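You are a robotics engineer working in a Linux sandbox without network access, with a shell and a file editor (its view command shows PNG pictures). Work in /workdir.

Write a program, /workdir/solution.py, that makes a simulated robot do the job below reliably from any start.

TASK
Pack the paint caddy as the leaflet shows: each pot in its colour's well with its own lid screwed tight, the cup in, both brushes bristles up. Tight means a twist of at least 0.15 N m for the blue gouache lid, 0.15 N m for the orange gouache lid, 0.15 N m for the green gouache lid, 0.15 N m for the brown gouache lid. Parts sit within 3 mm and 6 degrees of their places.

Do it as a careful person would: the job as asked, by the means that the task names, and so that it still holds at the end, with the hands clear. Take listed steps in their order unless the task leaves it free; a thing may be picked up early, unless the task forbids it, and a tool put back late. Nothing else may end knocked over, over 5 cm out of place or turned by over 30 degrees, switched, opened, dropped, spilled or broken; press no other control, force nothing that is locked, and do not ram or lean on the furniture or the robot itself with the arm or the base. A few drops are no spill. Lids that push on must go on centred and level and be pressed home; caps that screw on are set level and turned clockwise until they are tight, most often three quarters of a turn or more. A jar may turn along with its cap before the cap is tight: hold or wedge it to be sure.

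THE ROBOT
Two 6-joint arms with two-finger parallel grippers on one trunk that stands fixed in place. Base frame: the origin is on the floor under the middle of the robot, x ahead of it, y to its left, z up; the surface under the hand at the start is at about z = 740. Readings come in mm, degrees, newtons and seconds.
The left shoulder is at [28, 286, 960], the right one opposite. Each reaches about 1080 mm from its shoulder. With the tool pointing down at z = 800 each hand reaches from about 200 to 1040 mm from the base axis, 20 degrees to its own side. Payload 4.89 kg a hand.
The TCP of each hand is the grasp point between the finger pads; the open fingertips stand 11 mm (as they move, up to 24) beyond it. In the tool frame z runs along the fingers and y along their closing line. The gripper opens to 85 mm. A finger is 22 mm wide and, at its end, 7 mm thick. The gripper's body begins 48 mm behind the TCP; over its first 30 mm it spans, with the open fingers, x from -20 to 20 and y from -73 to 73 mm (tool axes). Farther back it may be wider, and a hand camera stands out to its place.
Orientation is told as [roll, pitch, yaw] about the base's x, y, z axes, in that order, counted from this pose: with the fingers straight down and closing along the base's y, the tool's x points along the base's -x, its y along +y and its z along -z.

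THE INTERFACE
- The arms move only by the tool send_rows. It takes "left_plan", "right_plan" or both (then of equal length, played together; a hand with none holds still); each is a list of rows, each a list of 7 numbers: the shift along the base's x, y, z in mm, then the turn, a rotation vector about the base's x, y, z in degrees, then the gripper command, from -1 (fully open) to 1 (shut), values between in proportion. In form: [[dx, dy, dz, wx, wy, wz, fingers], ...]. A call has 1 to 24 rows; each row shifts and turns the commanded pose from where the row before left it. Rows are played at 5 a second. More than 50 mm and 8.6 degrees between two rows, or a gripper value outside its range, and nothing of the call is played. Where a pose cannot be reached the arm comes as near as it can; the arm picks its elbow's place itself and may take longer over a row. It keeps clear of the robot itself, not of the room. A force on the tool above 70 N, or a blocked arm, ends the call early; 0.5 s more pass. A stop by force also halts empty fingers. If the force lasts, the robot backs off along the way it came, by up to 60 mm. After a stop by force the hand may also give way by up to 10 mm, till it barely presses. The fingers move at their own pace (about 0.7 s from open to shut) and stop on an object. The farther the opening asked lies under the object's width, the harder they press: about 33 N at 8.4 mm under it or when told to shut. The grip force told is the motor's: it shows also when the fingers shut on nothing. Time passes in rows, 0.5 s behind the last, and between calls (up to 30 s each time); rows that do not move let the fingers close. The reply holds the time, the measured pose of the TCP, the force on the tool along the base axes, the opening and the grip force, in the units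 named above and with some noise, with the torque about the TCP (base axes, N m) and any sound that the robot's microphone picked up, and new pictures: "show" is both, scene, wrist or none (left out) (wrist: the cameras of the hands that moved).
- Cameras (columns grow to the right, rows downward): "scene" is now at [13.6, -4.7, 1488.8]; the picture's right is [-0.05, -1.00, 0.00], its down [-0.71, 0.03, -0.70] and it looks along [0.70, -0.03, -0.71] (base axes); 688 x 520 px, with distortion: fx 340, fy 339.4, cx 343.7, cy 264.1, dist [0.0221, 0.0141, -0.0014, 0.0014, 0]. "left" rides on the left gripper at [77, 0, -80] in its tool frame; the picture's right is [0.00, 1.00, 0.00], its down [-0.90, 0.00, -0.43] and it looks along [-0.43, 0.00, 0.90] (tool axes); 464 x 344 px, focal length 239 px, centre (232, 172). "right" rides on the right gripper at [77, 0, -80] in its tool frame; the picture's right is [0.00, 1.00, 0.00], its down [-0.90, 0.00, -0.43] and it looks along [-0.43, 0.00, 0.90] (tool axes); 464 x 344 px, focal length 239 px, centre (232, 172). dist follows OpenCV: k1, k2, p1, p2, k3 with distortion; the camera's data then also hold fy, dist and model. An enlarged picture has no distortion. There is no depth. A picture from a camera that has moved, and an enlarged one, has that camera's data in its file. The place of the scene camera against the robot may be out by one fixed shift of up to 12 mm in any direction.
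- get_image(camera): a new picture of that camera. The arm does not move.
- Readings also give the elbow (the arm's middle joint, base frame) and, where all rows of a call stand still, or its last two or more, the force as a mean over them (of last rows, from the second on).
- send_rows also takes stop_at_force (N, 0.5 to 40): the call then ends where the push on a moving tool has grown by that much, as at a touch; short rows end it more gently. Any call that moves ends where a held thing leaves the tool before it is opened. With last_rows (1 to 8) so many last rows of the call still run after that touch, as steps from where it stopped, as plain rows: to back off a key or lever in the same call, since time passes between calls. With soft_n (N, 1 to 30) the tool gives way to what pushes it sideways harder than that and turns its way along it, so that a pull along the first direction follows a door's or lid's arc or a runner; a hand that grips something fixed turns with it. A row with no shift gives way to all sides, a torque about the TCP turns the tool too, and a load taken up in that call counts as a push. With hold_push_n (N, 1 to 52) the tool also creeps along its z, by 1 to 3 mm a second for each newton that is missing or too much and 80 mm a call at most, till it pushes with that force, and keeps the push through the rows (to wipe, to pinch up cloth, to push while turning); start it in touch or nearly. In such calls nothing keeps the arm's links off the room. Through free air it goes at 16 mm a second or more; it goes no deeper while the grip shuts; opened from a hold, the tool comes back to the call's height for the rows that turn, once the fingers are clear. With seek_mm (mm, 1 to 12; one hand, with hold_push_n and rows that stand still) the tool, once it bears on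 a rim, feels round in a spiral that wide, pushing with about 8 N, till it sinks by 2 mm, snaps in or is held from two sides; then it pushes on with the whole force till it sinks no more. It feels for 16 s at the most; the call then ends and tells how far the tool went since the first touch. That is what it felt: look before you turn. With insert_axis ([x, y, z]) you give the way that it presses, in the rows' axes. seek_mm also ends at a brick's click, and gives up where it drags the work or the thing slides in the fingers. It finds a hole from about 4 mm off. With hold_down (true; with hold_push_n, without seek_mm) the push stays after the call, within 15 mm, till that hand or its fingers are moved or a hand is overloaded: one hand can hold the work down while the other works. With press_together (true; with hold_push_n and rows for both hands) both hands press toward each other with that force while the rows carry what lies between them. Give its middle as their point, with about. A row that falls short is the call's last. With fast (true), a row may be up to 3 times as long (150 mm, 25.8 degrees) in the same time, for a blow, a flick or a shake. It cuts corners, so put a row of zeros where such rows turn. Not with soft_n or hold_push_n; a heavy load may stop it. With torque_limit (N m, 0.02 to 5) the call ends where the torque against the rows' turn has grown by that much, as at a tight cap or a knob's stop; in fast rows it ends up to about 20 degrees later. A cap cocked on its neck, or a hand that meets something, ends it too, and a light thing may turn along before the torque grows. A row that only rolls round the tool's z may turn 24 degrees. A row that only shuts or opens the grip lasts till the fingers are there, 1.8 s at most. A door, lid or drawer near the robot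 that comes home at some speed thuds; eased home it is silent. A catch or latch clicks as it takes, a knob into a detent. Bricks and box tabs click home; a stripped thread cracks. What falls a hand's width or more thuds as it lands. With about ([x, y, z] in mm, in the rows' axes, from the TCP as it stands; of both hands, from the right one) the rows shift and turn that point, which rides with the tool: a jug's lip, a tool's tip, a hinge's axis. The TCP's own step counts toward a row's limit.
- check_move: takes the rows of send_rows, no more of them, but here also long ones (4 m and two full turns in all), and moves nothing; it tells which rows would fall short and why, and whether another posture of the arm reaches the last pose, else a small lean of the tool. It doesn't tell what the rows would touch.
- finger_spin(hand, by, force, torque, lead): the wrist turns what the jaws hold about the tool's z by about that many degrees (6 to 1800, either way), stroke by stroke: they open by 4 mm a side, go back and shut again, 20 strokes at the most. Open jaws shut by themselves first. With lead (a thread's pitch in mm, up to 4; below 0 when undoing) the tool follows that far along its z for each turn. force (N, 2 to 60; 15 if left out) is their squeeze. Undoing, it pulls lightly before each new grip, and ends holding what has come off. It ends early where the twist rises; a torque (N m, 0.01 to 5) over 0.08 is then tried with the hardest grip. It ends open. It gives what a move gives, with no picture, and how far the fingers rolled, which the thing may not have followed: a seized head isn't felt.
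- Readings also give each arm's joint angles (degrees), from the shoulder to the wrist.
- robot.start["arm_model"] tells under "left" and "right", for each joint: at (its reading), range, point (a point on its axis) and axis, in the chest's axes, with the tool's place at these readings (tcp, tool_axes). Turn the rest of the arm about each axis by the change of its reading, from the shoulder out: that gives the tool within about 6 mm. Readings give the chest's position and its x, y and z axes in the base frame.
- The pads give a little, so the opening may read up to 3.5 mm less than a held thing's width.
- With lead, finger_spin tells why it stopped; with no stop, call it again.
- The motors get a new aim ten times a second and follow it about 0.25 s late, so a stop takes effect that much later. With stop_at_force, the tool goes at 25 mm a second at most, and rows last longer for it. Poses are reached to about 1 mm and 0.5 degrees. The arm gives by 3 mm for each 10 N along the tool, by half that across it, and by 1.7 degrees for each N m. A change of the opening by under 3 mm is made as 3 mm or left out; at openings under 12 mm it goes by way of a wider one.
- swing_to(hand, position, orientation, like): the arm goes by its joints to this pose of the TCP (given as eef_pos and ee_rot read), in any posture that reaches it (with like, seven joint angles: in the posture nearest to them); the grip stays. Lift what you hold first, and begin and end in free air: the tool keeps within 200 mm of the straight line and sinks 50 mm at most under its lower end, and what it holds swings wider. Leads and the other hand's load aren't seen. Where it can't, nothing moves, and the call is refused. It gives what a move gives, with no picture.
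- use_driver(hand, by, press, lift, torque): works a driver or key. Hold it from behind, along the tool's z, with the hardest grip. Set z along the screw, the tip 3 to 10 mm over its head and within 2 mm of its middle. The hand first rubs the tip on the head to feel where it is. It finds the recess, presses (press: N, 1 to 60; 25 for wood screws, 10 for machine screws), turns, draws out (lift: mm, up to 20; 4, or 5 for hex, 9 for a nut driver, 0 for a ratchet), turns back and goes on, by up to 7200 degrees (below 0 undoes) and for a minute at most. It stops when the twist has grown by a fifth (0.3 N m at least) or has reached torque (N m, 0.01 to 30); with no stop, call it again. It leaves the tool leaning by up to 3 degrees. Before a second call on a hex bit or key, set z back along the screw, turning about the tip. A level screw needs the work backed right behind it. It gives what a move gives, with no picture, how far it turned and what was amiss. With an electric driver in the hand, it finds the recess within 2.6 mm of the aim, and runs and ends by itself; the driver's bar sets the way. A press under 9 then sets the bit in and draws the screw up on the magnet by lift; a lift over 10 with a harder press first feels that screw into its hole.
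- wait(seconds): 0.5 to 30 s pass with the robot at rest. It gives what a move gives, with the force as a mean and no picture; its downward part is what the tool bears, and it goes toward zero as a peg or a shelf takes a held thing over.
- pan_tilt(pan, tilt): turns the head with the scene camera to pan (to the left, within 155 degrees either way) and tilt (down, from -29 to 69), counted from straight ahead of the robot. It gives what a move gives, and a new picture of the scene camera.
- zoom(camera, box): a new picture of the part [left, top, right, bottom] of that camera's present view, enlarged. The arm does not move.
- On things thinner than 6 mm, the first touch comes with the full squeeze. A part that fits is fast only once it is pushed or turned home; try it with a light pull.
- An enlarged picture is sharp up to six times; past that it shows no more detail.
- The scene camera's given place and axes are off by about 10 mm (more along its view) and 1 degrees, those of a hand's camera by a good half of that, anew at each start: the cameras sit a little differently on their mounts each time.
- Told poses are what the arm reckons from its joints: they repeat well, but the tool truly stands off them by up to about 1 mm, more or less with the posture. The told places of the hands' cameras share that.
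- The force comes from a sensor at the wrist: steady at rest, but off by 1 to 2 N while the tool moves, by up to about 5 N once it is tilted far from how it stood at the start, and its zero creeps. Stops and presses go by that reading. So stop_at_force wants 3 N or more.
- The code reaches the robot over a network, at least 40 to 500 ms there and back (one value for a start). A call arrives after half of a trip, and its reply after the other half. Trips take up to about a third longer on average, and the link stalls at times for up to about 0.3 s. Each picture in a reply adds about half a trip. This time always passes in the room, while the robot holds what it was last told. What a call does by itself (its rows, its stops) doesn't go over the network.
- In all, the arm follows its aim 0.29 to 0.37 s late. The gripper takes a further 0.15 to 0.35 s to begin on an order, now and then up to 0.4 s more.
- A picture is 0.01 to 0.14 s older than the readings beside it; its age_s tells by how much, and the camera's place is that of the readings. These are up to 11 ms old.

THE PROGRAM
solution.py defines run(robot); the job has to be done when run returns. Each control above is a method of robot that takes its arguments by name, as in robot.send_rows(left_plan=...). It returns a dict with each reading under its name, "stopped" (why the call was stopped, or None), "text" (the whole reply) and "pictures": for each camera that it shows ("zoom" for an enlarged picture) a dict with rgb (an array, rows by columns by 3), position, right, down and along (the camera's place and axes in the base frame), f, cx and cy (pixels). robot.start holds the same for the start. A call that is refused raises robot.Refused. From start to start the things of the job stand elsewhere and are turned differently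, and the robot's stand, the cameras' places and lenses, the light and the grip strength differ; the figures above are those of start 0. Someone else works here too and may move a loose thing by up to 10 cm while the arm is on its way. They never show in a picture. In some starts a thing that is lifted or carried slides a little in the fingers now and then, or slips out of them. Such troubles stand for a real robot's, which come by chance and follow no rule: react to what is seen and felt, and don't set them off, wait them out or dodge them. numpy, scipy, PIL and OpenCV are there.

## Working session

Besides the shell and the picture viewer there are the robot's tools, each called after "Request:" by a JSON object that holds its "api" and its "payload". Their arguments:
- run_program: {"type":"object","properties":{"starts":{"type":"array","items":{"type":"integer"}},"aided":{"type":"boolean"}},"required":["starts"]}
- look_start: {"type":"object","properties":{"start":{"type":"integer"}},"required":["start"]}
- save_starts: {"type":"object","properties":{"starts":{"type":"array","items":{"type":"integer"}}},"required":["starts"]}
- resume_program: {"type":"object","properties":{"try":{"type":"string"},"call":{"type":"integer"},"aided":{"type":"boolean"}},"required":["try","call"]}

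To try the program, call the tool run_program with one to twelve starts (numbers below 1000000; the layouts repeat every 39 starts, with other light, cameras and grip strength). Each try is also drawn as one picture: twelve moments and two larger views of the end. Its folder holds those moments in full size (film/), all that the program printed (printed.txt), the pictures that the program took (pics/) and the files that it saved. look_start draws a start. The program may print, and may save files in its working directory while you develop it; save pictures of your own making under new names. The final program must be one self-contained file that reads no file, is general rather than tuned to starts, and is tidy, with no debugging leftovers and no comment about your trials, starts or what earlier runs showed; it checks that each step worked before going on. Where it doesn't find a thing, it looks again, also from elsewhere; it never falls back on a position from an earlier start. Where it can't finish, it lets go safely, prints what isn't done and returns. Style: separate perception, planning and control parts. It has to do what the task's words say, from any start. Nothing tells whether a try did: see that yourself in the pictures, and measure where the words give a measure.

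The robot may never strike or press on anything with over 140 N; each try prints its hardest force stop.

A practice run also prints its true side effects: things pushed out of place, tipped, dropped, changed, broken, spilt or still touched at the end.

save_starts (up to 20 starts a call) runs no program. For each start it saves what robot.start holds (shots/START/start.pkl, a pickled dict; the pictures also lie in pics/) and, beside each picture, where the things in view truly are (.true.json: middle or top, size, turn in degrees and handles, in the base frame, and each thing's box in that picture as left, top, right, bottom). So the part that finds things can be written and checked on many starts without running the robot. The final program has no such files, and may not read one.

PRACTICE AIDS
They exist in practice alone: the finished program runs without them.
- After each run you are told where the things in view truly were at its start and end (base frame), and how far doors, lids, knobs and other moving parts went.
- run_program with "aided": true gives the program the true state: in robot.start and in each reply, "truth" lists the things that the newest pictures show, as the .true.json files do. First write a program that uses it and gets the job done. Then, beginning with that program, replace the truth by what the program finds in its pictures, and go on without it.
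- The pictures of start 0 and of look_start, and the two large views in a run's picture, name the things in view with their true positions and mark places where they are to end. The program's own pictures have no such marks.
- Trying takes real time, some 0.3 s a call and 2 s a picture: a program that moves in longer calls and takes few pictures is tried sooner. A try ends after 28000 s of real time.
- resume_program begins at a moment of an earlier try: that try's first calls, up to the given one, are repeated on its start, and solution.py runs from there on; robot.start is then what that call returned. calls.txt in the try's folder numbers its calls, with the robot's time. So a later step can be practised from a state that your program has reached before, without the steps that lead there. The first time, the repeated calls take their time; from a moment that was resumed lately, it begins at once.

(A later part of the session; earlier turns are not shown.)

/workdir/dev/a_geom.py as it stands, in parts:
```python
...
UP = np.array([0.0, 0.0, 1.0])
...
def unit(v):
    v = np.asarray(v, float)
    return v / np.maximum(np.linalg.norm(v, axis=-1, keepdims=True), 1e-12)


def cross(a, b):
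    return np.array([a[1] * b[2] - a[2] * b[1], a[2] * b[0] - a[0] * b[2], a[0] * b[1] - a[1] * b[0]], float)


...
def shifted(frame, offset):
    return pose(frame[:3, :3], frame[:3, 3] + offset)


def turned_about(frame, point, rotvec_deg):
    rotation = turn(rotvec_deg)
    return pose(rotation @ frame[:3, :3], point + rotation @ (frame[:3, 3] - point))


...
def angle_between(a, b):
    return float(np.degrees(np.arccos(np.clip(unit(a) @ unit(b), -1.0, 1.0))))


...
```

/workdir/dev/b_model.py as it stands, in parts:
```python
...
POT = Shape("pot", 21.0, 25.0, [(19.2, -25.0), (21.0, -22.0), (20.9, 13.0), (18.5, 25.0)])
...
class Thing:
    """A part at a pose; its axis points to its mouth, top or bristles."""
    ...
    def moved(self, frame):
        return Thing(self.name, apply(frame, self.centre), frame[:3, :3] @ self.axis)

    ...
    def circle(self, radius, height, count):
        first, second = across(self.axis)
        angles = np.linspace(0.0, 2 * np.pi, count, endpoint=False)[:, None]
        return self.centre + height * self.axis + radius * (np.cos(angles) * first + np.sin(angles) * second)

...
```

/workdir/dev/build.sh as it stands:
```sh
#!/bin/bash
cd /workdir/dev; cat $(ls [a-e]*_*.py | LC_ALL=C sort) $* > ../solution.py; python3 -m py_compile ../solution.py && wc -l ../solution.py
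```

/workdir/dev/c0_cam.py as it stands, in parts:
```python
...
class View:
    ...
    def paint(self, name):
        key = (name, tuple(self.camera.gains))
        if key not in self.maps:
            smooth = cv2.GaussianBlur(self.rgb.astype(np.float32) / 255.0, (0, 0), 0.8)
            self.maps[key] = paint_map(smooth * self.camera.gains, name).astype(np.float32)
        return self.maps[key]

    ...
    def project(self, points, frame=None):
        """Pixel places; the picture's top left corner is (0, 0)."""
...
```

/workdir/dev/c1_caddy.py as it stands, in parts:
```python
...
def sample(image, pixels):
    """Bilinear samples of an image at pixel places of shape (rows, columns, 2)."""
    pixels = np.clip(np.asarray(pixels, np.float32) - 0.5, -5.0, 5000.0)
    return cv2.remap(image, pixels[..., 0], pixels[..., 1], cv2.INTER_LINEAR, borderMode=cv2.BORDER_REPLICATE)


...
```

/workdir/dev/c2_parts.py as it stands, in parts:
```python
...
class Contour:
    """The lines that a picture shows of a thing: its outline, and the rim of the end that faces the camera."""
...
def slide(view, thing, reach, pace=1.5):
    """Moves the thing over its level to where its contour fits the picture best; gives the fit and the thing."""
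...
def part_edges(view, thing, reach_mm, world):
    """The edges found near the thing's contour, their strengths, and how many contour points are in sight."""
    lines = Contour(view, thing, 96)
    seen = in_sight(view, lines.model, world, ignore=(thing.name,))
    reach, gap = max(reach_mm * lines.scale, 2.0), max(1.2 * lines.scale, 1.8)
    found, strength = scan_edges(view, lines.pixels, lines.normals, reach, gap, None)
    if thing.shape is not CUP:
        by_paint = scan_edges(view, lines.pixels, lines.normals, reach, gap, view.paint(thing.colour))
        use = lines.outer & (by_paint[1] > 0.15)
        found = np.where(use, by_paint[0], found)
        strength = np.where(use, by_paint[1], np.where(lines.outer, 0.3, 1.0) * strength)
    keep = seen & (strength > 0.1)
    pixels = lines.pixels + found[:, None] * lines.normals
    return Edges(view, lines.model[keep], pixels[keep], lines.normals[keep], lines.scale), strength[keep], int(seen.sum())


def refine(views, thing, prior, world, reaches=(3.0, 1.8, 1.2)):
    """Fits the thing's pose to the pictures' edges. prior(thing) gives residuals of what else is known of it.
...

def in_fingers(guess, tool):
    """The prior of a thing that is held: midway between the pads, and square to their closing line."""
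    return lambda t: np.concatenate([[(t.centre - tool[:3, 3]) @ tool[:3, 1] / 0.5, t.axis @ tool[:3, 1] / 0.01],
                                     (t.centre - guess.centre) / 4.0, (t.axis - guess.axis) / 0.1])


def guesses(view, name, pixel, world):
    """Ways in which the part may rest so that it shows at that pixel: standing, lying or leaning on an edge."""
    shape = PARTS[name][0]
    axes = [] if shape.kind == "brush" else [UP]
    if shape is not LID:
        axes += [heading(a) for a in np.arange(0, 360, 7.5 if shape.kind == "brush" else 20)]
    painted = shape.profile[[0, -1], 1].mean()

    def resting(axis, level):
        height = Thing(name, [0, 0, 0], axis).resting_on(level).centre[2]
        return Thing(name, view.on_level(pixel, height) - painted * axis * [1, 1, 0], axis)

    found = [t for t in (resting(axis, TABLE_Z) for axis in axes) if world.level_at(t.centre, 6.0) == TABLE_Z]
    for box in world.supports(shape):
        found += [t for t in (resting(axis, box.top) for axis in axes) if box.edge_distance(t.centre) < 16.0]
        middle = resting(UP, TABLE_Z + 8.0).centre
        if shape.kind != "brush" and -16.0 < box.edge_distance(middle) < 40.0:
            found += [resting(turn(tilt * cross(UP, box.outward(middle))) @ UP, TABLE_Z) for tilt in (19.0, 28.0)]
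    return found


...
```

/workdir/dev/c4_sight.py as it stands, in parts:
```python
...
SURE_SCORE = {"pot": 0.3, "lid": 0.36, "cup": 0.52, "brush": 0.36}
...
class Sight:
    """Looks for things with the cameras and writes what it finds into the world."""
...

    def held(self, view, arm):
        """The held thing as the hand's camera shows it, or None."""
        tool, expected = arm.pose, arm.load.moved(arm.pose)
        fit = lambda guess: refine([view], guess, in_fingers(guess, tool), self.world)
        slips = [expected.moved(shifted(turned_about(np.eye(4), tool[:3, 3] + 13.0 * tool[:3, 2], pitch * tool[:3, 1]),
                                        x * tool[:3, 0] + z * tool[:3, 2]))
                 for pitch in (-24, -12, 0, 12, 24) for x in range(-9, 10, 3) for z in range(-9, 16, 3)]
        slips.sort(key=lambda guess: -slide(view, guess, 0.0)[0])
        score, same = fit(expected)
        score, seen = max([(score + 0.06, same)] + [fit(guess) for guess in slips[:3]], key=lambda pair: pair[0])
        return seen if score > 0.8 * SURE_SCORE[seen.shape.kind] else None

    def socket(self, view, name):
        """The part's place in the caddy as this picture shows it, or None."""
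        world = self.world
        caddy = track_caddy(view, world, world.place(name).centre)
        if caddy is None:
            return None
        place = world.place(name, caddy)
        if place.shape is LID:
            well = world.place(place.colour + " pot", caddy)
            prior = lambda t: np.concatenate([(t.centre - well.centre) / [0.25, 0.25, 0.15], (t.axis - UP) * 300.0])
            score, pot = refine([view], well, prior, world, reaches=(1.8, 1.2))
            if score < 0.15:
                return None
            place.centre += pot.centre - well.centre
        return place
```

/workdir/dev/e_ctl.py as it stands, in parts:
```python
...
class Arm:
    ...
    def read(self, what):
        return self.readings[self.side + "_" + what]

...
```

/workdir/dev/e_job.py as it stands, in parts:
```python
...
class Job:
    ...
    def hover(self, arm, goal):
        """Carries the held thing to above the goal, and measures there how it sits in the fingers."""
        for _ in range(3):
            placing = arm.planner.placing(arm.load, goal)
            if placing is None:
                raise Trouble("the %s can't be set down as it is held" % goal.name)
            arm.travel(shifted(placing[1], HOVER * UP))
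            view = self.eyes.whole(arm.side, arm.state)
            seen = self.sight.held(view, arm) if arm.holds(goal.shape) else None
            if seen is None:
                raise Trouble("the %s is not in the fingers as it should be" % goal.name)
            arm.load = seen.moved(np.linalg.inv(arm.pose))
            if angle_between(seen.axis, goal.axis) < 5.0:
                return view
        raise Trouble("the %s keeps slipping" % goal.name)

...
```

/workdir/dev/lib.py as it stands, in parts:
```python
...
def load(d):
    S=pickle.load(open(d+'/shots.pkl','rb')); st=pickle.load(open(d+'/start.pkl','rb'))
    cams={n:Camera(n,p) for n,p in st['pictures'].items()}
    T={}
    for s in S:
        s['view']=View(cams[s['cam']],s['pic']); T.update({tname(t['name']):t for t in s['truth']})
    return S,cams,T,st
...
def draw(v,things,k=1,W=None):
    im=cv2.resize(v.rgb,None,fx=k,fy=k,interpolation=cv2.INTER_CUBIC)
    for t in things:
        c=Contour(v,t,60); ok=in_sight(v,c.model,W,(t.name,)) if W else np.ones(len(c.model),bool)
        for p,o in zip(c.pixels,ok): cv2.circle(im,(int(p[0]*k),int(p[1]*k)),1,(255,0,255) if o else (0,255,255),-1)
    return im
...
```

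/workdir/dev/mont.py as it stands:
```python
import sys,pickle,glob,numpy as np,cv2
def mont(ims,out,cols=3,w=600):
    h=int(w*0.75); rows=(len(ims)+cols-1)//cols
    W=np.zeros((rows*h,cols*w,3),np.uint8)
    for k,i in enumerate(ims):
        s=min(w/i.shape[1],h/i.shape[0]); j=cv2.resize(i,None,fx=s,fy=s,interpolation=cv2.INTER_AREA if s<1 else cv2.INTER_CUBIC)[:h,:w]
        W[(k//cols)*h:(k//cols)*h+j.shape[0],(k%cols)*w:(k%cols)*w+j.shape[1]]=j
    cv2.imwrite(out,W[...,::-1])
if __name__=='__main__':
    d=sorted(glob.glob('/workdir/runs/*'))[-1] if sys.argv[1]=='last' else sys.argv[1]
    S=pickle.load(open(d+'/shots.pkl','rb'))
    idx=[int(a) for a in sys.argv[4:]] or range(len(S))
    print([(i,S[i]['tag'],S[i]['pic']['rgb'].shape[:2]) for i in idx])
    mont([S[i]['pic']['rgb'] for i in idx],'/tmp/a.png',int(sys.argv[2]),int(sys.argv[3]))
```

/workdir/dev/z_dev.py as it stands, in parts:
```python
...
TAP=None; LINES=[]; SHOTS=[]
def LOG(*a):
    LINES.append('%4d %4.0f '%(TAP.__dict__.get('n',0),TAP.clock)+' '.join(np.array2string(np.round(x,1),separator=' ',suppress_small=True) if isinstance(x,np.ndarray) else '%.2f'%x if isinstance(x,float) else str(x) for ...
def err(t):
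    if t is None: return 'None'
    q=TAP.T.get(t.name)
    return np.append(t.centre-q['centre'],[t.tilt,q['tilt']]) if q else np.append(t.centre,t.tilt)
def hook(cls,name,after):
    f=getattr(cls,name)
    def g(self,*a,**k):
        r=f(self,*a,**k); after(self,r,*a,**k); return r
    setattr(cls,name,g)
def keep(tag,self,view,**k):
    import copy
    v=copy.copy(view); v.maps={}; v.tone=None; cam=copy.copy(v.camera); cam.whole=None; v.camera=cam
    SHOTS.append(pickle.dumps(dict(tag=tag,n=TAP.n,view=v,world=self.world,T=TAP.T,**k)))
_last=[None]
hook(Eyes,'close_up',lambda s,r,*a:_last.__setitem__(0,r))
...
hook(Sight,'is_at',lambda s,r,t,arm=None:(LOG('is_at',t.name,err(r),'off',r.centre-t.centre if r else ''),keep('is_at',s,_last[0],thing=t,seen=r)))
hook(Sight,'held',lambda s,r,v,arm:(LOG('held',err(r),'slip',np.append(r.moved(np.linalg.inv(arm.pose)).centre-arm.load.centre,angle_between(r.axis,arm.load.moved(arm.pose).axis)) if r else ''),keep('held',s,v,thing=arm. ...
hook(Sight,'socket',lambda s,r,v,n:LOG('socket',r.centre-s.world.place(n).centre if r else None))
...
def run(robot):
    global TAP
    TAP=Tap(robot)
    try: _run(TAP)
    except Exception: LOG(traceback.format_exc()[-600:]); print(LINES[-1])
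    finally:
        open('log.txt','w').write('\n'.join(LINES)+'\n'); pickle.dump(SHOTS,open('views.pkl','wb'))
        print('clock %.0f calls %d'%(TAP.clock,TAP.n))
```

```bash
cd /workdir/dev; python3 - <<'E'
s=open('z_dev.py').read()
old=s[s.index("def keep("):s.index("_last=[None]")]
new='''def plain(o):
    if isinstance(o,Camera): return {'__c':'Camera','name':o.name,'error':o.error,'gains':o.gains}
    if isinstance(o,Thing): return {'__c':'Thing','name':o.name,'centre':o.centre.copy(),'axis':o.axis.copy()}
    if isinstance(o,View): return {'__c':'View',**{k:plain(v) for k,v in o.__dict__.items() if k not in('tone','maps')}}
    if isinstance(o,(World,Box,HandState)): return {'__c':type(o).__name__,**{k:plain(v) for k,v in o.__dict__.items()}}
    if isinstance(o,dict): return {k:plain(v) for k,v in o.items()}
    if isinstance(o,(list,tuple)): return [plain(v) for v in o]
    return o
def keep(tag,self,view,**k):
    SHOTS.append(pickle.dumps(plain(dict(tag=tag,n=TAP.n,view=view,world=self.world,T=TAP.T,**k))))
'''
open('z_dev.py','w').write(s.replace(old,new))
E
cat lib.py; ./build.sh z_dev.py
```

```text
import glob,pickle,os,sys
exec(''.join(open(f).read() for f in sorted(glob.glob('/workdir/dev/[a-e]*_*.py'))))
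sys.path.insert(0,'/workdir/dev')
from mont import mont
np.set_printoptions(precision=2,suppress=True,linewidth=220)
def tname(n): return n.replace(' gouache','').replace(' stencil','').replace('white brush ','')
def load(d):
    S=pickle.load(open(d+'/shots.pkl','rb')); st=pickle.load(open(d+'/start.pkl','rb'))
    cams={n:Camera(n,p) for n,p in st['pictures'].items()}
    T={}
    for s in S:
        s['view']=View(cams[s['cam']],s['pic']); T.update({tname(t['name']):t for t in s['truth']})
    return S,cams,T,st
DIRS=sorted(glob.glob('/workdir/runs/01[01]_start*'))
def true_world(T,f):
    W=World(); W.caddy=f
    W.boards=[Box(level_frame(*T[n]['centre'][:2],T[n]['yaw']+90),BOARD_SIZE) for n in T if 'board' in n]
    if len(W.boards)<2: b=T['thick brush']['centre']; W.boards=[Box(level_frame(b[0]-38,b[1]+dy,0),BOARD_SIZE) for dy in (-95,475)]
    W.far_wall=T['thick brush']['centre'][0]+310; W.leaflet_foot=np.array(T['thick brush']['centre'][:2])+[130,200]; W.right_wall=T['thick brush']['centre'][1]-440; W.front_edge=T['thick brush']['centre'][0]-430
    return W
def prep(d):
    cal=pickle.load(open('/tmp/cal.pkl','rb'))
    S,cams,T,st=load(d); f=cal[d][1]
    for n,c in cams.items():
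        c.error=cal[d][0][n]; c.balance([s['view'] for s in S if s['cam']==n and s['tag'] in('tile','calib')])
    for s in S:
        if s['cam']!='scene':
            r=s['state']; R=Rotation.from_euler('xyz',r[s['cam']+'_ee_rot'],degrees=True).as_matrix()@TOOL_DOWN
            s['view'].hand=HandState(pose(R,r[s['cam']+'_eef_pos']),r[s['cam']+'_width'],None)
    return S,cams,T,true_world(T,f)
def draw(v,things,k=1,W=None):
    im=cv2.resize(v.rgb,None,fx=k,fy=k,interpolation=cv2.INTER_CUBIC)
    for t in things:
        c=Contour(v,t,60); ok=in_sight(v,c.model,W,(t.name,)) if W else np.ones(len(c.model),bool)
        for p,o in zip(c.pixels,ok): cv2.circle(im,(int(p[0]*k),int(p[1]*k)),1,(255,0,255) if o else (0,255,255),-1)
    return im
import json
def layout(k,flip=1):
    st=pickle.load(open('/workdir/shots/%d/start.pkl'%k,'rb')); T={}
    for f in glob.glob('/workdir/shots/%d/pics/*.true.json'%k): T.update({tname(t['name']):t for t in json.load(open(f))['things']})
    c=T['wooden paint caddy']; W=true_world(T,level_frame(*c['centre'][:2],c['yaw'])); W.right_wall=T['thick brush']['centre'][1]-429; W.front_edge=T['thick brush']['centre'][0]-445
    for n,t in T.items():
        if n not in PARTS: continue
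        p=np.array(t['centre'])
        if 'brush' in n: a=[1,0,0]
        elif t['tilt']>80: a=heading(t['yaw']+90*flip)
        elif t['tilt']>3: b=min(W.boards,key=lambda b:abs(b.edge_distance(p))); a=turn(t['tilt']*np.cross(UP,b.outward(p)))@UP
        else: a=UP
        th=Thing(n,p,a)
        th=th.resting_on(762 if 'brush' in n else 740 if th.lowest<746 else 752); W.things[n]=th
    W.rack=rack_under(W.things['thick brush'])+rack_under(W.things['thin brush'])
    return st,W
ORDER=[c+' pot' for c in COLOURS]+[c+' lid' for c in COLOURS]+['cup','thick brush','thin brush']
1848 ../solution.py
```

Request:
{"api": "run_program", "payload": {"starts": [4], "aided": true}}

```text
start 4: the program ran to its end; ended at 58 s after 47 calls; force stops 0; side effects: pc pot brown is still touched; picture: runs/013_start4/film.png
truly, at the start (base frame, mm): wooden paint caddy middle [775.0, -75.0, 758.0], turned -90.0 degrees; blue gouache pot middle [684.0, 154.0, 777.0], turned 70.0 degrees; orange gouache pot middle [673.0, 304.0, 777.0], turned 89.0 degrees; green gouache pot middle [847.0, 84.0, 777.0], turned -175.0 degrees; brown gouache pot middle [856.0, 236.0, 777.0], turned -96.0 degrees; white brush cup middle [900.0, -79.0, 763.0], turned 71.0 degrees; thick stencil brush middle [863.0, -265.0, 770.0], turned -90.0 degrees; thin stencil brush middle [863.0, -325.0, 768.0], turned -90.0 degrees; blue gouache lid middle [561.0, -537.0, 746.0], turned 68.0 degrees; orange gouache lid middle [877.0, -391.0, 758.0], turned -109.0 degrees; green gouache lid middle [564.0, -323.0, 746.0], turned -79.0 degrees; brown gouache lid middle [569.0, -452.0, 746.0], turned 105.0 degrees; lid ware board middle [825.0, -360.0, 753.0], turned -90.0 degrees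; paint pot ware board middle [825.0, 210.0, 746.0], turned -90.0 degrees
truly, at the end (base frame, mm): wooden paint caddy middle [775.0, -75.0, 758.0], turned -90.0 degrees; blue gouache pot middle [684.0, 154.0, 777.0], turned 70.0 degrees; green gouache pot middle [847.0, 84.0, 777.0], turned -175.0 degrees; brown gouache pot middle [815.0, 4.0, 835.0], turned -81.0 degrees; white brush cup middle [900.0, -79.0, 763.0], turned 71.0 degrees; thick stencil brush middle [863.0, -265.0, 770.0], turned -90.0 degrees; thin stencil brush middle [863.0, -325.0, 768.0], turned -90.0 degrees; blue gouache lid middle [561.0, -537.0, 746.0], turned 68.0 degrees; orange gouache lid middle [877.0, -391.0, 758.0], turned -109.0 degrees; green gouache lid middle [564.0, -323.0, 746.0], turned -79.0 degrees; brown gouache lid middle [569.0, -452.0, 746.0], turned 105.0 degrees; paint pot ware board middle [825.0, 210.0, 746.0], turned -90.0 degrees; paint caddy leaflet middle [1090.0, -75.0, 873.0], turned -90.0 degrees; lid ware board middle [825.0, -360.0, 753.0], turned -90.0 degrees
  47   58   File "solution.py", line 1844, in run
    try: _run(TAP)
         ~~~~^^^^^
  File "solution.py", line 1786, in run
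    Job(robot).run()
    ~~~~~~~~~~~~~~^^
  File "solution.py", line 1781, in run
    self.pack(name)
    ~~~~~~~~~^^^^^^
  File "solution.py", line 1771, in pack
    self.put_in(arm, name)
    ~~~~~~~~~~~^^^^^^^^^^^
  File "solution.py", line 1717, in put_in
    view = self.hover(arm, raised(place))
  File "solution.py", line 1687, in hover
    raise Trouble("the %s can't be set down as it is held" % goal.name)
<run_path>.Trouble: the brown pot can't be set down as it is held

clock 58 calls 47
```

```bash
cd /workdir/dev; cat >> lib.py <<'E'
def revive(o):
    if isinstance(o,dict):
        d={k:revive(v) for k,v in o.items() if k!='__c'}
        if '__c' not in o: return d
        c=globals()[o['__c']]
        if c is Thing: return Thing(d['name'],d['centre'],d['axis'])
        x=c.__new__(c); x.__dict__.update(d)
        if c is View: x.tone=np.sqrt(x.rgb.astype(np.float32)/255+0.02); x.maps={}
        return x
    if isinstance(o,list): return [revive(v) for v in o]
    return o
def shots(run):
    d=glob.glob('/workdir/runs/%s*'%run)[0]
    return [revive(pickle.loads(b)) for b in pickle.load(open(d+'/views.pkl','rb'))]
def sheet(S,path,cols=4,w=460):
    ims=[]
    for s in S:
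        v=s['view']; k=w/v.size[0]
        im=draw(v,[s['seen']] if s.get('seen') else [],k,s['world'])
        if s.get('thing') and not s.get('seen'):
            for p in Contour(v,s['thing'],40).pixels: cv2.circle(im,(int(p[0]*k),int(p[1]*k)),1,(255,0,0),-1)
        im=cv2.resize(im,(w,int(w*.75))); cv2.putText(im,'%d %s %s'%(s['n'],s['tag'],s['thing'].name if s.get('thing') else ''),(3,14),0,.5,(255,255,0),1); ims.append(im)
    while len(ims)%cols: ims.append(np.zeros_like(ims[0]))
    cv2.imwrite(path,np.vstack([np.hstack(ims[i:i+cols]) for i in range(0,len(ims),cols)])[...,::-1])
E
cat > sh.py <<'E'
from lib import *
S=shots(sys.argv[1]); sel=sys.argv[2:] 
if sel: S=[s for s in S if str(s['n']) in sel or s['tag'] in sel]
sheet(S,'/tmp/s.png',min(len(S),4),460 if len(S)>2 else 690)
E
head -c 700 ../runs/013_start4/log.txt; python3 sh.py 013
```

```text
  26   37 caddy [774.7 -74.4] -90.10
  39   37 survey []
  41   46 look brown pot l [-1.   0.7  0.2  0.   0. ]
  45   54 picked brown pot w 41.4 f 41 lean 0
  47   58 held [-7.1 -1.3  4.9 13.6  0. ] slip [ 6.3  0.7 -5.  13.9]
  47   58   File "solution.py", line 1844, in run
    try: _run(TAP)
         ~~~~^^^^^
  File "solution.py", line 1786, in run
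    Job(robot).run()
    ~~~~~~~~~~~~~~^^
  File "solution.py", line 1781, in run
    self.pack(name)
    ~~~~~~~~~^^^^^^
  File "solution.py", line 1771, in pack
    self.put_in(arm, name)
    ~~~~~~~~~~~^^^^^^^^^^^
  File "solution.py", line 1717, in put_in
    view = self.hover(arm, raised(place))
  File "solution.py", line 1687, in hover
  
```

View /tmp/s.png

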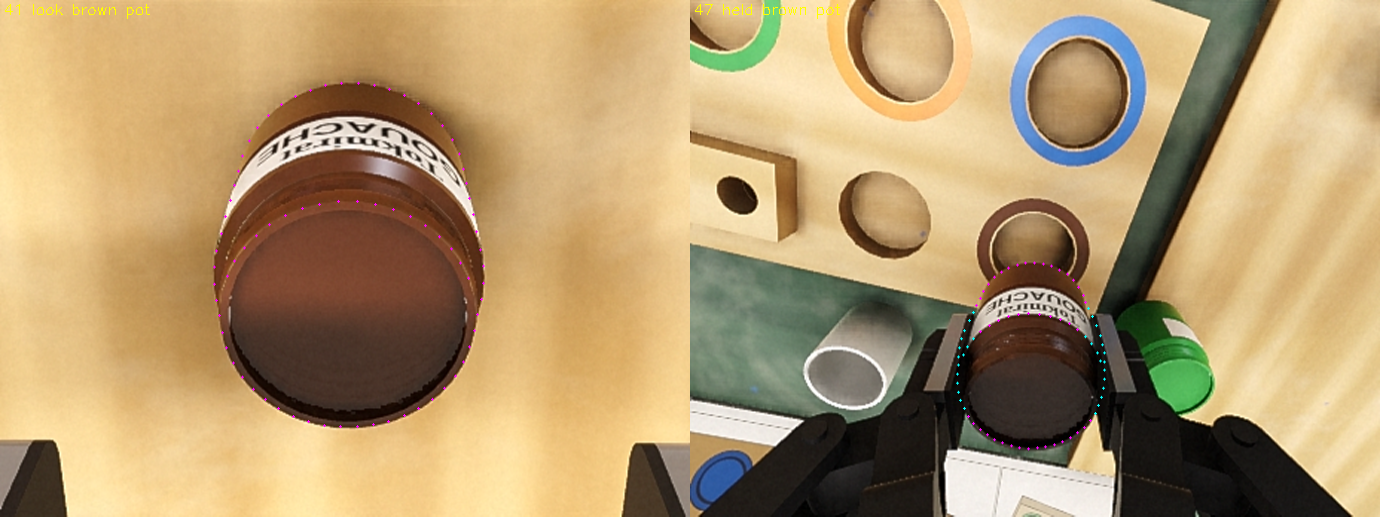

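```bash
cd /workdir/dev; cat > t20.py <<'E'
from lib import *
S=[s for s in shots(sys.argv[1]) if s['tag']=='held']
ims=[]
for s in S:
    v=s['view']; W=s['world']; e=s['thing']; tool=v.hand.tool
    print('expected-true',e.centre-s['T'][e.name]['centre'])
    sc,t=refine([v],e,in_fingers(e,tool),W); print('same',sc,t.centre-e.centre,t.tilt)
    sc2,t2=refine([v],s['seen'],in_fingers(s['seen'],tool),W); print('seen',sc2)
    for q in (e,t):
        im=draw(v,[q],4,W); c=(v.project(e.centre)*4).astype(int); ims.append(im[c[1]-300:c[1]+300,c[0]-250:c[0]+250])
cv2.imwrite('/tmp/s.png',np.hstack(ims)[...,::-1])
E
python3 t20.py 013; sed -n 1,60p c1_caddy.py
```

```text
expected-true [-0.87 -0.35 -0.05]
same 0.5259556966701998 [ 0.87  0.82 -1.98] 1.0698774288166355
seen 0.6118809221562915


# ======================================================================================
# Perception: edges, the caddy and the cameras' calibration
# ======================================================================================

def sample(image, pixels):
    """Bilinear samples of an image at pixel places of shape (rows, columns, 2)."""
    pixels = np.clip(np.asarray(pixels, np.float32) - 0.5, -5.0, 5000.0)
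    return cv2.remap(image, pixels[..., 0], pixels[..., 1], cv2.INTER_LINEAR, borderMode=cv2.BORDER_REPLICATE)


class TopView:
    """Pictures laid onto a level plane; rows run along x and columns along y."""

    def __init__(self, lower, upper, cell):
        self.lower, self.cell = np.array(lower[:2], float), cell
        self.grid = np.stack(np.meshgrid(np.arange(lower[0], upper[0], cell), np.arange(lower[1], upper[1], cell),
                                         indexing="ij"), -1)

    def lay(self, views, z, layer):
        points = np.dstack([self.grid, np.full(self.grid.shape[:2], z)])
        out, depth = np.zeros(points.shape[:2], np.float32), np.zeros(points.shape[:2])
        for view in views:
            pixels = view.project(points)
            margin = np.minimum(pixels, view.size - pixels).min(-1)
            out = np.where(margin > depth, sample(layer(view), pixels), out)
            depth = np.maximum(depth, margin)
        return out

    def point(self, row, column):
        return self.lower + self.cell * np.array([row, column], float)


def search_caddy(views, lower, upper, yaws):
    """The caddy's frame where its coloured rings match best, and how well (about 1 at best)."""
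    top = TopView(lower, upper, 2.0)
    radius = np.hypot(*np.mgrid[-20:21, -20:21]) * top.cell
    ring = (radius > RING_RADII[0]) & (radius < RING_RADII[1])
    around = (radius > RING_RADII[1] + 3.0) & (radius < RING_RADII[1] + 9.0)
    kernel = (ring / ring.sum() - around / around.sum()).astype(np.float32)
    match = {c: cv2.filter2D(top.lay(views, TABLE_Z + CADDY_SIZE[2], lambda v: v.paint(c + " ring")), -1, kernel)
             for c in COLOURS}
    best = (-np.inf, None)
    for yaw in yaws:
        total = 0.0
        for colour, response in match.items():
            shift = turn([0, 0, yaw])[:2, :2] @ WELLS[colour] / top.cell
            total = total + cv2.warpAffine(response, np.array([[1, 0, -shift[1]], [0, 1, -shift[0]]]), response.shape[::-1])
        row, column = np.unravel_index(np.argmax(total), total.shape)
        if total[row, column] > best[0]:
            best = (float(total[row, column]), level_frame(*top.point(row, column), yaw))
    return best[1], best[0] / len(COLOURS)


class Edges:
    """Edge points found in a picture, each with the model point that belongs on it."""

    def __init__(self, view, model, pixels, normals, scale):
        self.view, self.model, self.pixels, self.normals, self.scale = view, model, pixels, normals, scale
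```

View /tmp/s.png

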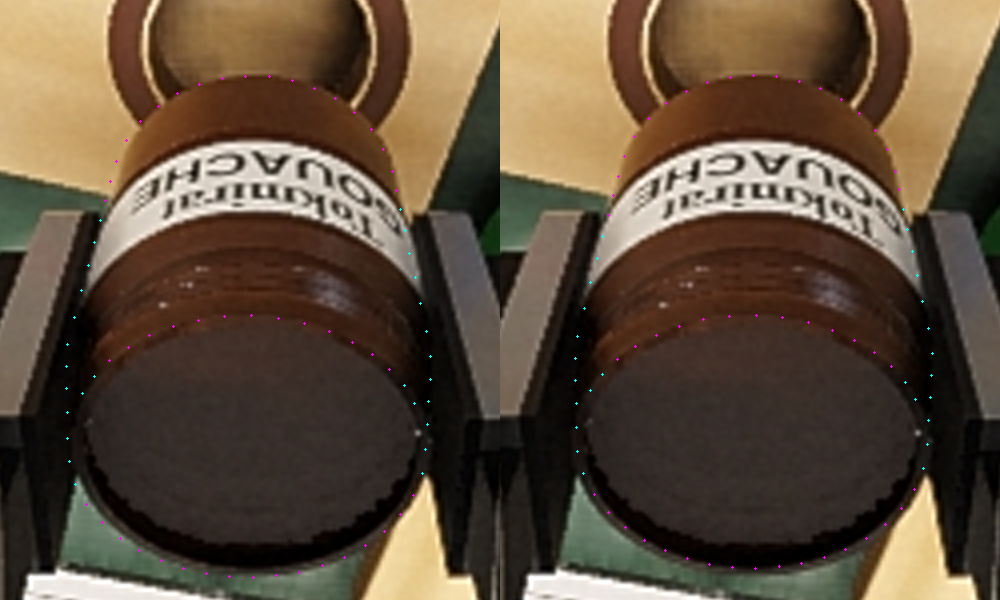

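```bash
cd /workdir/dev; python3 - <<'E'
s=open('c2_parts.py').read()
old=s[s.index("def in_fingers("):s.index("def guesses(")]
new='''def in_fingers(guess, tool):
    """The prior of a thing that is held: about midway between the pads, and at about the guess's height and slant."""
    return lambda t: np.concatenate([[(t.centre - tool[:3, 3]) @ tool[:3, 1] / 1.0, t.axis @ tool[:3, 1] / 0.01],
                                     (t.centre - guess.centre) / [2.0, 2.0, 0.6], (t.axis - guess.axis) / 0.012])


'''
s=s.replace(old,new)
s=s.replace('''        strength = np.where(use, by_paint[1], np.where(lines.outer, 0.3, 1.0) * strength)
''','''        beside = lines.pixels[:, None] + (found[:, None] + [-gap, gap])[..., None] * lines.normals[:, None]
        on_label = sample(view.paint("white") * (view.tone.min(-1) > 0.7), beside).max(1) * (thing.shape is POT)
        strength = np.where(use, by_paint[1], np.where(lines.outer, 0.3, 1.0 - on_label) * strength)
''')
open('c2_parts.py','w').write(s)
s=open('c4_sight.py').read()
old=s[s.index("    def held("):s.index("    def socket(")]
new='''    def held(self, view, tool, load):
        """The held thing as the hand's camera shows it, or None. It may have slid down or swung in the fingers."""
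        expected, pivot = load.moved(tool), tool[:3, 3] + 13.0 * tool[:3, 2]
        sideways = unit(cross(tool[:3, 1], UP))
        slips = [(0.003 * abs(drop) + 0.015 * abs(side) + 0.006 * abs(swing),
                  expected.moved(shifted(turned_about(np.eye(4), pivot, swing * tool[:3, 1]), side * sideways - drop * UP)))
                 for swing in range(-30, 31, 5) for side in (-4, -2, 0, 2, 4) for drop in range(-2, 17, 2)]
        slips.sort(key=lambda slip: slip[0] - slide(view, slip[1], 0.0)[0])
        fits = [(-0.03 * (doubt > 0) - doubt, *refine([view], guess, in_fingers(guess, tool), self.world, (2.2, 1.5, 1.2)))
                for doubt, guess in [(0.0, expected)] + slips[:4]]
        _, score, seen = max(fits, key=lambda fit: fit[0] + fit[1])
        return seen if score > 0.8 * SURE_SCORE[seen.shape.kind] else None

'''
open('c4_sight.py','w').write(s.replace(old,new))
s=open('e_job.py').read()
s=s.replace("self.sight.held(view, arm)","self.sight.held(view, arm.pose, arm.load)")
open('e_job.py','w').write(s)
s=open('z_dev.py').read()
i=s.index("hook(Sight,'held'"); j=s.index("\n",i)
s=s[:i]+"hook(Sight,'held',lambda s,r,v,tool,load:(LOG('held',err(r),'slip',np.append(r.centre-load.moved(tool).centre,angle_between(r.axis,load.moved(tool).axis)) if r else ''),keep('held',s,v,thing=load.moved(tool),seen=r)))"+s[j:]
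s=s.replace("LOG(traceback.format_exc()[-600:]); print(LINES[-1])","LOG(traceback.format_exc()[-400:]); print(LINES[-1][-150:])")
open('z_dev.py','w').write(s)
E
cat > t20.py <<'E'
from lib import *
import time
for run in sys.argv[1:]:
  for s in shots(run):
    if s['tag']!='held': continue
    v=s['view']; W=s['world']; e=s['thing']; tool=v.hand.tool; q=s['T'].get(e.name); t0=time.time()
    t=Sight(None,W).held(v,tool,e.moved(np.linalg.inv(tool)))
    print(run,s['n'],e.name,'exp-true',(e.centre-q['centre'])@tool[:3,:3],'seen-true',t and (t.centre-q['centre'])@tool[:3,:3],'tilt %.1f %.1f %.1f'%(e.tilt,t.tilt if t else -1,q['tilt']),'%.1fs'%(time.time()-t0))
E
python3 t20.py 013; ./build.sh z_dev.py
```

```text
013 47 brown pot exp-true [ 0.93 -0.12  0.06] seen-true [0.13 0.5  1.71] tilt 0.3 1.0 0.0 0.5s
1851 ../solution.py
```

Request:
{"api": "run_program", "payload": {"starts": [4], "aided": true}}

```text
start 4: the program ran to its end; ended at 670 s after 321 calls; force stops 0; side effects: pc brush thin is still touched; picture: runs/014_start4/film.png
truly, at the start (base frame, mm): wooden paint caddy middle [775.0, -75.0, 758.0], turned -90.0 degrees; blue gouache pot middle [684.0, 154.0, 777.0], turned 70.0 degrees; orange gouache pot middle [673.0, 304.0, 777.0], turned 89.0 degrees; green gouache pot middle [847.0, 84.0, 777.0], turned -175.0 degrees; brown gouache pot middle [856.0, 236.0, 777.0], turned -96.0 degrees; white brush cup middle [900.0, -79.0, 763.0], turned 71.0 degrees; thick stencil brush middle [863.0, -265.0, 770.0], turned -90.0 degrees; thin stencil brush middle [863.0, -325.0, 768.0], turned -90.0 degrees; blue gouache lid middle [561.0, -537.0, 746.0], turned 68.0 degrees; orange gouache lid middle [877.0, -391.0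, 758.0], turned -109.0 degrees; green gouache lid middle [564.0, -323.0, 746.0], turned -79.0 degrees; brown gouache lid middle [569.0, -452.0, 746.0], turned 105.0 degrees; lid ware board middle [825.0, -360.0, 753.0], turned -90.0 degrees; paint pot ware board middle [825.0, 210.0, 746.0], turned -90.0 degrees
truly, at the end (base frame, mm): wooden paint caddy middle [776.0, -75.0, 758.0], turned -90.0 degrees; blue gouache pot middle [738.0, 3.0, 771.0], turned 55.0 degrees; orange gouache pot middle [738.0, -75.0, 771.0], turned 8.0 degrees; green gouache pot middle [736.0, -153.0, 771.0], turned 121.0 degrees; brown gouache pot middle [815.0, 3.0, 771.0], turned -121.0 degrees; white brush cup middle [815.0, -74.0, 769.0], turned 102.0 degrees; thick stencil brush middle [815.0, -135.0, 804.0], turned -121.0 degrees; thin stencil brush middle [815.0, -174.0, 868.0], turned -60.0 degrees; blue gouache lid middle [738.0, 3.0, 793.0], turned -78.0 degrees; orange gouache lid middle [738.0, -75.0, 793.0], turned 26.0 degrees; green gouache lid middle [736.0, -153.0, 793.0], turned 90.0 degrees; brown gouache lid middle [815.0, 3.0, 793.0], turned -78.0 degrees; lid ware board middle [825.0, -360.0, 753.0], turned -90.0 degrees; paint caddy leaflet middle [1090.0, -75.0, 873.0], turned -90.0 degrees; paint pot ware board middle [825.0, 210.0, 746.0], turned -90.0 degrees
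   raise Trouble("the %s is not in the fingers as it should be" % goal.name)
<run_path>.Trouble: the thin brush is not in the fingers as it should be

clock 670 calls 321
```

```bash
cd /workdir/dev; cat $(ls -d ../runs/* | tail -1)/log.txt
```

```text
  26   37 caddy [774.7 -74.4] -90.09
  39   37 survey []
  41   49 look brown pot l [-1.3  0.8  0.1  0.   0. ]
  45   57 picked brown pot w 41.4 f 41 lean 0
  47   60 held [-0.4  0.1 -1.8  1.2  0. ] slip [ 1.3  0.3 -1.4  1.3]
  47   60 socket [-0.5 -0.  -0.5]
  50   66 lower short -0.5 F [-0.2 -0.4  1.5] xy [0.2 0.4]
  50   66 insert True [ 0.2  0.4 -0.5]
  54   72 look blue pot l [-0.8  0.6 -0.1  0.   0. ]
  58   81 picked blue pot w 41.4 f 42 lean 0
  60   83 held [-0.8 -0.1 -1.3  0.8  0. ] slip [ 0.3 -0.4 -0.8  0.5]
  60   83 socket [-0.4 -0.2 -0.3]
  63   90 lower short -0.7 F [ 0.2 -0.7  1.6] xy [-0.5 -0.8]
  63   90 insert True [-0.5 -0.8 -0.7]
  67   96 look orange pot l [-1.1  0.7  0.1  0.   0. ]
  71  104 picked orange pot w 42.2 f 42 lean 0
  73  108 held [-0.6  0.  -1.3  0.8  0. ] slip [ 0.  -0.9 -1.   0.5]
  73  108 socket [-0.4 -0.2 -0. ]
  76  114 lower short -0.4 F [0.5 0.3 1.5] xy [0.2 0. ]
  76  114 insert True [ 0.2  0.  -0.4]
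  80  120 look green pot l [-0.9  0.5 -0.   0.   0. ]
  84  128 picked green pot w 42.2 f 42 lean 0
  86  131 held [ 0.4 -0.2 -0.4  0.5  0. ] slip [ 0.6 -0.5 -0.8  0.5]
  86  131 socket [ 0.1 -0.5 -0.1]
  89  137 lower short -0.5 F [-0.3 -0.8  1.5] xy [0.2 0.5]
  89  137 insert True [ 0.2  0.5 -0.5]
  94  148 look brown lid r [-0.2  0.5  0.8  0.   0. ]
  98  156 picked brown lid w 45.5 f 41 lean 0
 100  161 held [ 1.  -0.  -0.6  0.3  0. ] slip [ 0.8  0.4 -0.7  0.4]
 100  161 socket [-0.7 -0.4  0.1]
 103  167 lower short -0.7 F [0.  0.  0.3] xy [-0.1  0.3]
 103  167 insert True [-0.1  0.3 -0.7]
 107  175 is_at brown lid [0.2 0.2 0.7 0.4 0. ] off [-0.5 -0.4  0.7]
 114  192 twist 280/280 push 10  z 805.7 [ 1.1 -1.4  9.9]
 123  218 twist 280/280 push 10  z 802.1 [ 1.8 -0.1  7.9]
 130  236 twist 1/280 push 10 stopped in row 2 (right hand): the torqu z 804.6 [ 0.6 -0.3  0.9]
 132  239 twist 11/279 push 21 stopped in row 3 (right hand): the torqu z 804.5 [ 0.  -0.1  3.1]
 137  249 look blue lid r [-0.2  0.6  1.   0.   0. ]
 141  257 picked blue lid w 45.1 f 41 lean 0
 143  263 held [ 0.5 -0.3 -0.8  0.4  0. ] slip [ 0.6  0.2 -0.7  0.4]
 143  263 socket [ 1.  -0.6 -0.1]
 146  268 lower short -0.1 F [-0.8 -0.7  0.5] xy [-0.2 -0.4]
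 146  268 insert True [-0.2 -0.4 -0.1]
 150  276 is_at blue lid [0.4 0.3 0.3 0.2 0. ] off [ 0.6 -1.4  0.3]
 157  295 twist 280/280 push 10  z 804.3 [-1.2  0.6  9.6]
 166  322 twist 266/280 push 10 stopped in row 3 (right hand): the torqu z 802.9 [-1.6 -0.6  1.4]
 172  337 twist 7/280 push 21 stopped in row 3 (right hand): the torqu z 806.1 [-0.7 -0.7  0.8]
 176  345 look orange lid r [-0.   0.6  0.6  0.   0. ]
 180  353 picked orange lid w 45.5 f 41 lean 0
 182  357 held [-0.1  0.8 -0.1  0.2  0. ] slip [ 0.2  0.6 -0.3  0.3]
 182  357 socket [0.4 0.1 0.3]
 185  362 lower short -0.5 F [0.5 1.1 1.2] xy [ 0.1 -0.2]
 185  362 insert True [ 0.1 -0.2 -0.5]
 189  370 is_at orange lid [ 0.3 -0.3  1.9  0.4  0. ] off [ 0.7 -1.   1.9]
 196  389 twist 280/280 push 10  z 804.3 [0.3 0.8 8.5]
 205  416 twist 279/280 push 10  z 801.3 [ 1.5 -0.6 10.2]
 212  432 twist 4/280 push 10 stopped in row 3 (right hand): the torqu z 804.6 [-1.7  1.1  1.4]
 214  435 twist 9/276 push 21 stopped in row 3 (right hand): the torqu z 804.2 [-1.  0.  1.]
 218  443 look green lid r [-0.3  0.4  0.7  0.   0. ]
 222  451 picked green lid w 45.5 f 42 lean 0
 224  455 held [ 0.2  0.3 -1.1  0.5  0. ] slip [ 0.6  0.4 -0.4  0.2]
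 224  455 socket [ 0.2 -0.6 -0.1]
 227  460 lower short -0.0 F [0.  0.1 1.4] xy [-0.2  0.1]
 227  460 insert True [-0.2  0.1 -0. ]
 231  468 is_at green lid [ 0.5 -0.4  0.2  1.   0. ] off [-0.1 -1.1  0.2]
 238  485 twist 280/280 push 10  z 804.2 [3.1 0.8 9.2]
 247  512 twist 276/280 push 10 stopped in row 3 (right hand): the torqu z 802.1 [-1.   0.1  0.4]
 253  528 twist 10/280 push 21 stopped in row 3 (right hand): the torqu z 806.9 [-0.4  0.1  1.2]
 257  536 look cup r [-0.1  0.6  0.1  0.   0. ]
 261  544 picked cup w 44.0 f 20 lean 0
 263  546 held [-0.9 -0.4  1.1  0.5  1. ] slip [-0.4 -0.2  0.2  0.2]
 263  546 socket [ 0.4 -0.4 -0. ]
 266  552 lower short 0.8 F [0.  0.6 1.2] xy [-0.3  0.3]
 266  552 insert True [-0.3  0.3  0.8]
 270  559 look thick brush r [ 0.8  0.5 -0.2 90.  90. ]
 274  567 picked thick brush w 15.9 f 42 lean 90
 277  574 held [ 0.1  0.2  0.1 90.4 90. ] slip [1.7 0.6 0.3 0.6]
 279  578 lower short 0.3 F [-0.9 -0.9  1.3] xy [-0.  -0.3]
 286  595 look thick brush l [ 3.1 -0.3 -0.1 90.  90. ]
 290  603 picked thick brush w 15.9 f 42 lean 45
 293  610 held [-0.3  0.1 -0.1  0.2  0. ] slip [ 0.2 -0.7  2.7  0. ]
 293  610 socket [ 1.1 -0.8 -0.6]
 296  617 lower short 0.3 F [-0.4  0.5  1. ] xy [ 0.2 -0.4]
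 296  617 insert True [ 0.2 -0.4  0.3]
 301  629 look thin brush r [-0.4  0.2  0.  90.  90. ]
 305  637 picked thin brush w 11.8 f 42 lean 90
 308  644 held [ 0.2  0.3  0.8 91.4 90. ] slip [0.9 0.4 0.9 1.3]
 310  648 lower short 0.7 F [ 0.5  0.  -0.6] xy [ 0.9 -0.2]
 314  656 look thin brush r [ 0.1  0.4  0.1 90.  90. ]
 318  663 picked thin brush w 11.8 f 42 lean 45
 321  670 held None slip 
 321  670 (name)
    ~~~~~~~~~^^^^^^
  File "solution.py", line 1774, in pack
    self.put_in(arm, name)
    ~~~~~~~~~~~^^^^^^^^^^^
  File "solution.py", line 1720, in put_in
    view = self.hover(arm, raised(place))
  File "solution.py", line 1695, in hover
    raise Trouble("the %s is not in the fingers as it should be" % goal.name)
<run_path>.Trouble: the thin brush is not in the fingers as it should be
```

```bash
cd /workdir/dev; python3 sh.py 014 100 150 263 277 286 293 308 321
```

```text
(no output)
```

View /tmp/s.png

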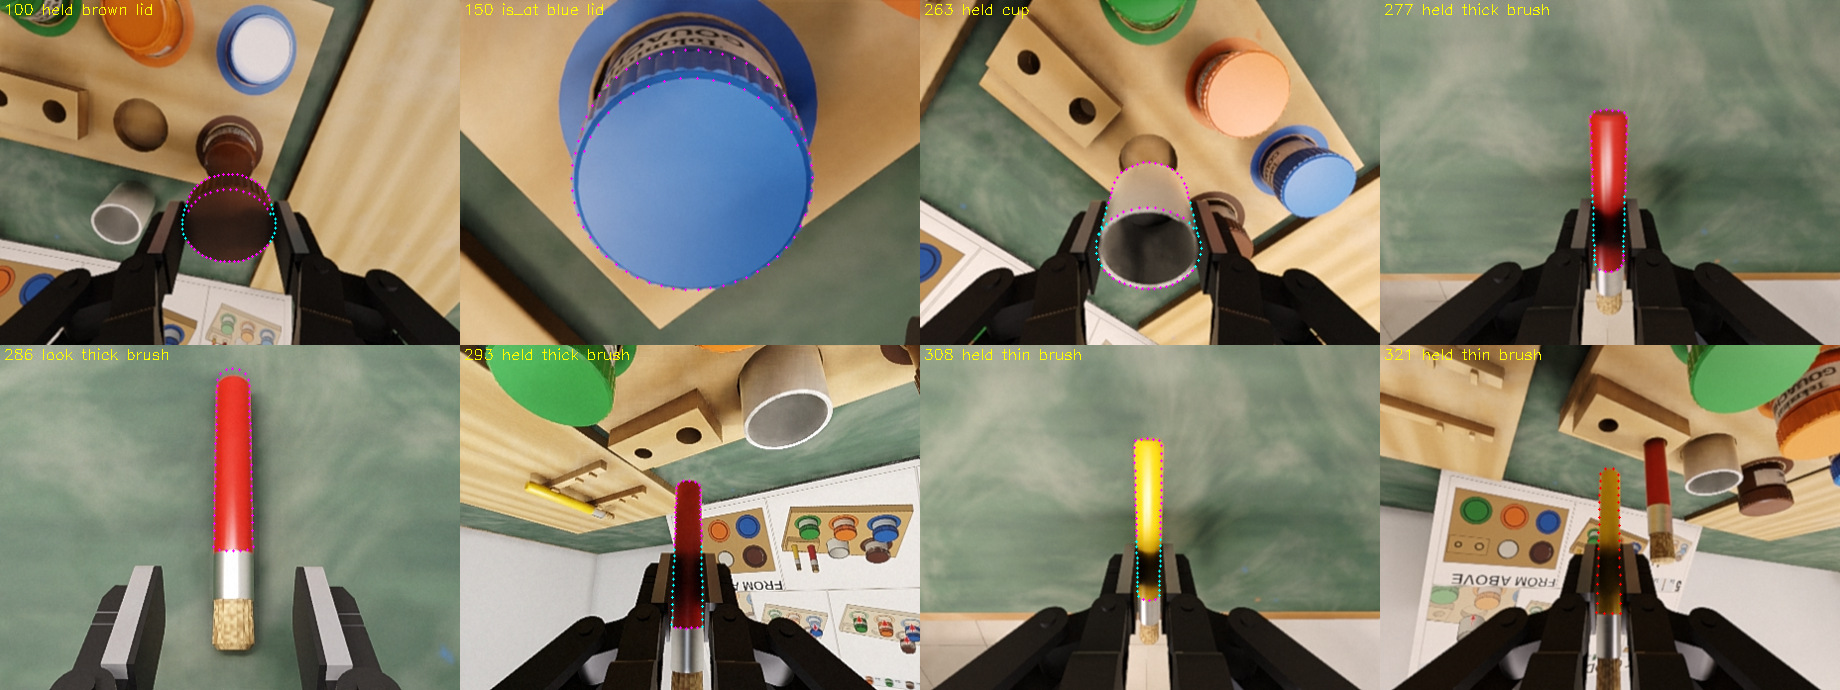

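```bash
cd /workdir/dev; sed -n 60,189p c1_caddy.py | grep -n "def \|\"\"\"" | head -30; sed -n '/^def track_caddy/,$p' c1_caddy.py
```

```text
3:    def misses(self, frame, camera_frame=None):
4:        """How far, in mm, each model point lies off its edge when the model is at that frame."""
9:def scan_edges(view, pixels, normals, reach, gap, inner, outer=None):
10:    """Along each outward normal, the offset of the best colour edge and its strength.
13:    they are read `gap` pixels to either side. Near edges are preferred."""
38:def loop_normals(pixels):
39:    """Outward normals of a closed convex curve in a picture."""
44:def ring_edges(view, caddy, reach_mm, camera_frame=None, world=None):
45:    """The edges of the four coloured rings, near where that caddy frame puts them.
47:    With a world, the rims of the plain well and of the holes count too, and what is hidden is left out."""
67:def nudge(values):
68:    """A small pose change from a shift (mm) and a turn (degrees)."""
72:def robust(misses, width):
73:    """Residuals that grow ever more slowly past `width`, so that false edges count little."""
77:def ring_sighting(view, caddy):
78:    """The rings' edges in a picture whose camera may be well off its told pose; None if they don't show."""
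94:def calibrate(sightings, caddy):
95:    """Sets each camera's error from sightings of the rings, and gives the caddy's true frame.
97:    Each hand sighting gets a small shift of its own, as the arm's told pose is a little out."""
102:    def unpack(values):
107:    def residuals(values):
118:def track_caddy(view, world, focus):
119:    """The caddy's frame as this picture shows it, most exact near the focus; None if it isn't where it was."""
def track_caddy(view, world, focus):
    """The caddy's frame as this picture shows it, most exact near the focus; None if it isn't where it was."""
    caddy, change = world.caddy, np.zeros(4)
    frame_of = lambda v: shifted(turned_about(caddy, focus, v[3] * UP), v[:3])
    for reach in (3.5, 2.0, 1.3):
        edges = ring_edges(view, frame_of(change), reach, world=world)
        if len(edges.model) < 25:
            return None
        weights = 1.0 / np.hypot(1.0, np.linalg.norm(apply(caddy, edges.model) - focus, axis=1) / 70.0)
        change = least_squares(lambda v: np.concatenate([weights * robust(edges.misses(frame_of(v)), reach / 4),
                                                         v / [6.0, 6.0, 1.0, 0.7]]), change + 1e-3, method="lm").x
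    agreeing = np.abs(edges.misses(frame_of(change))) < 0.6
    return frame_of(change) if agreeing.sum() >= 22 and agreeing.mean() > 0.6 else None
```

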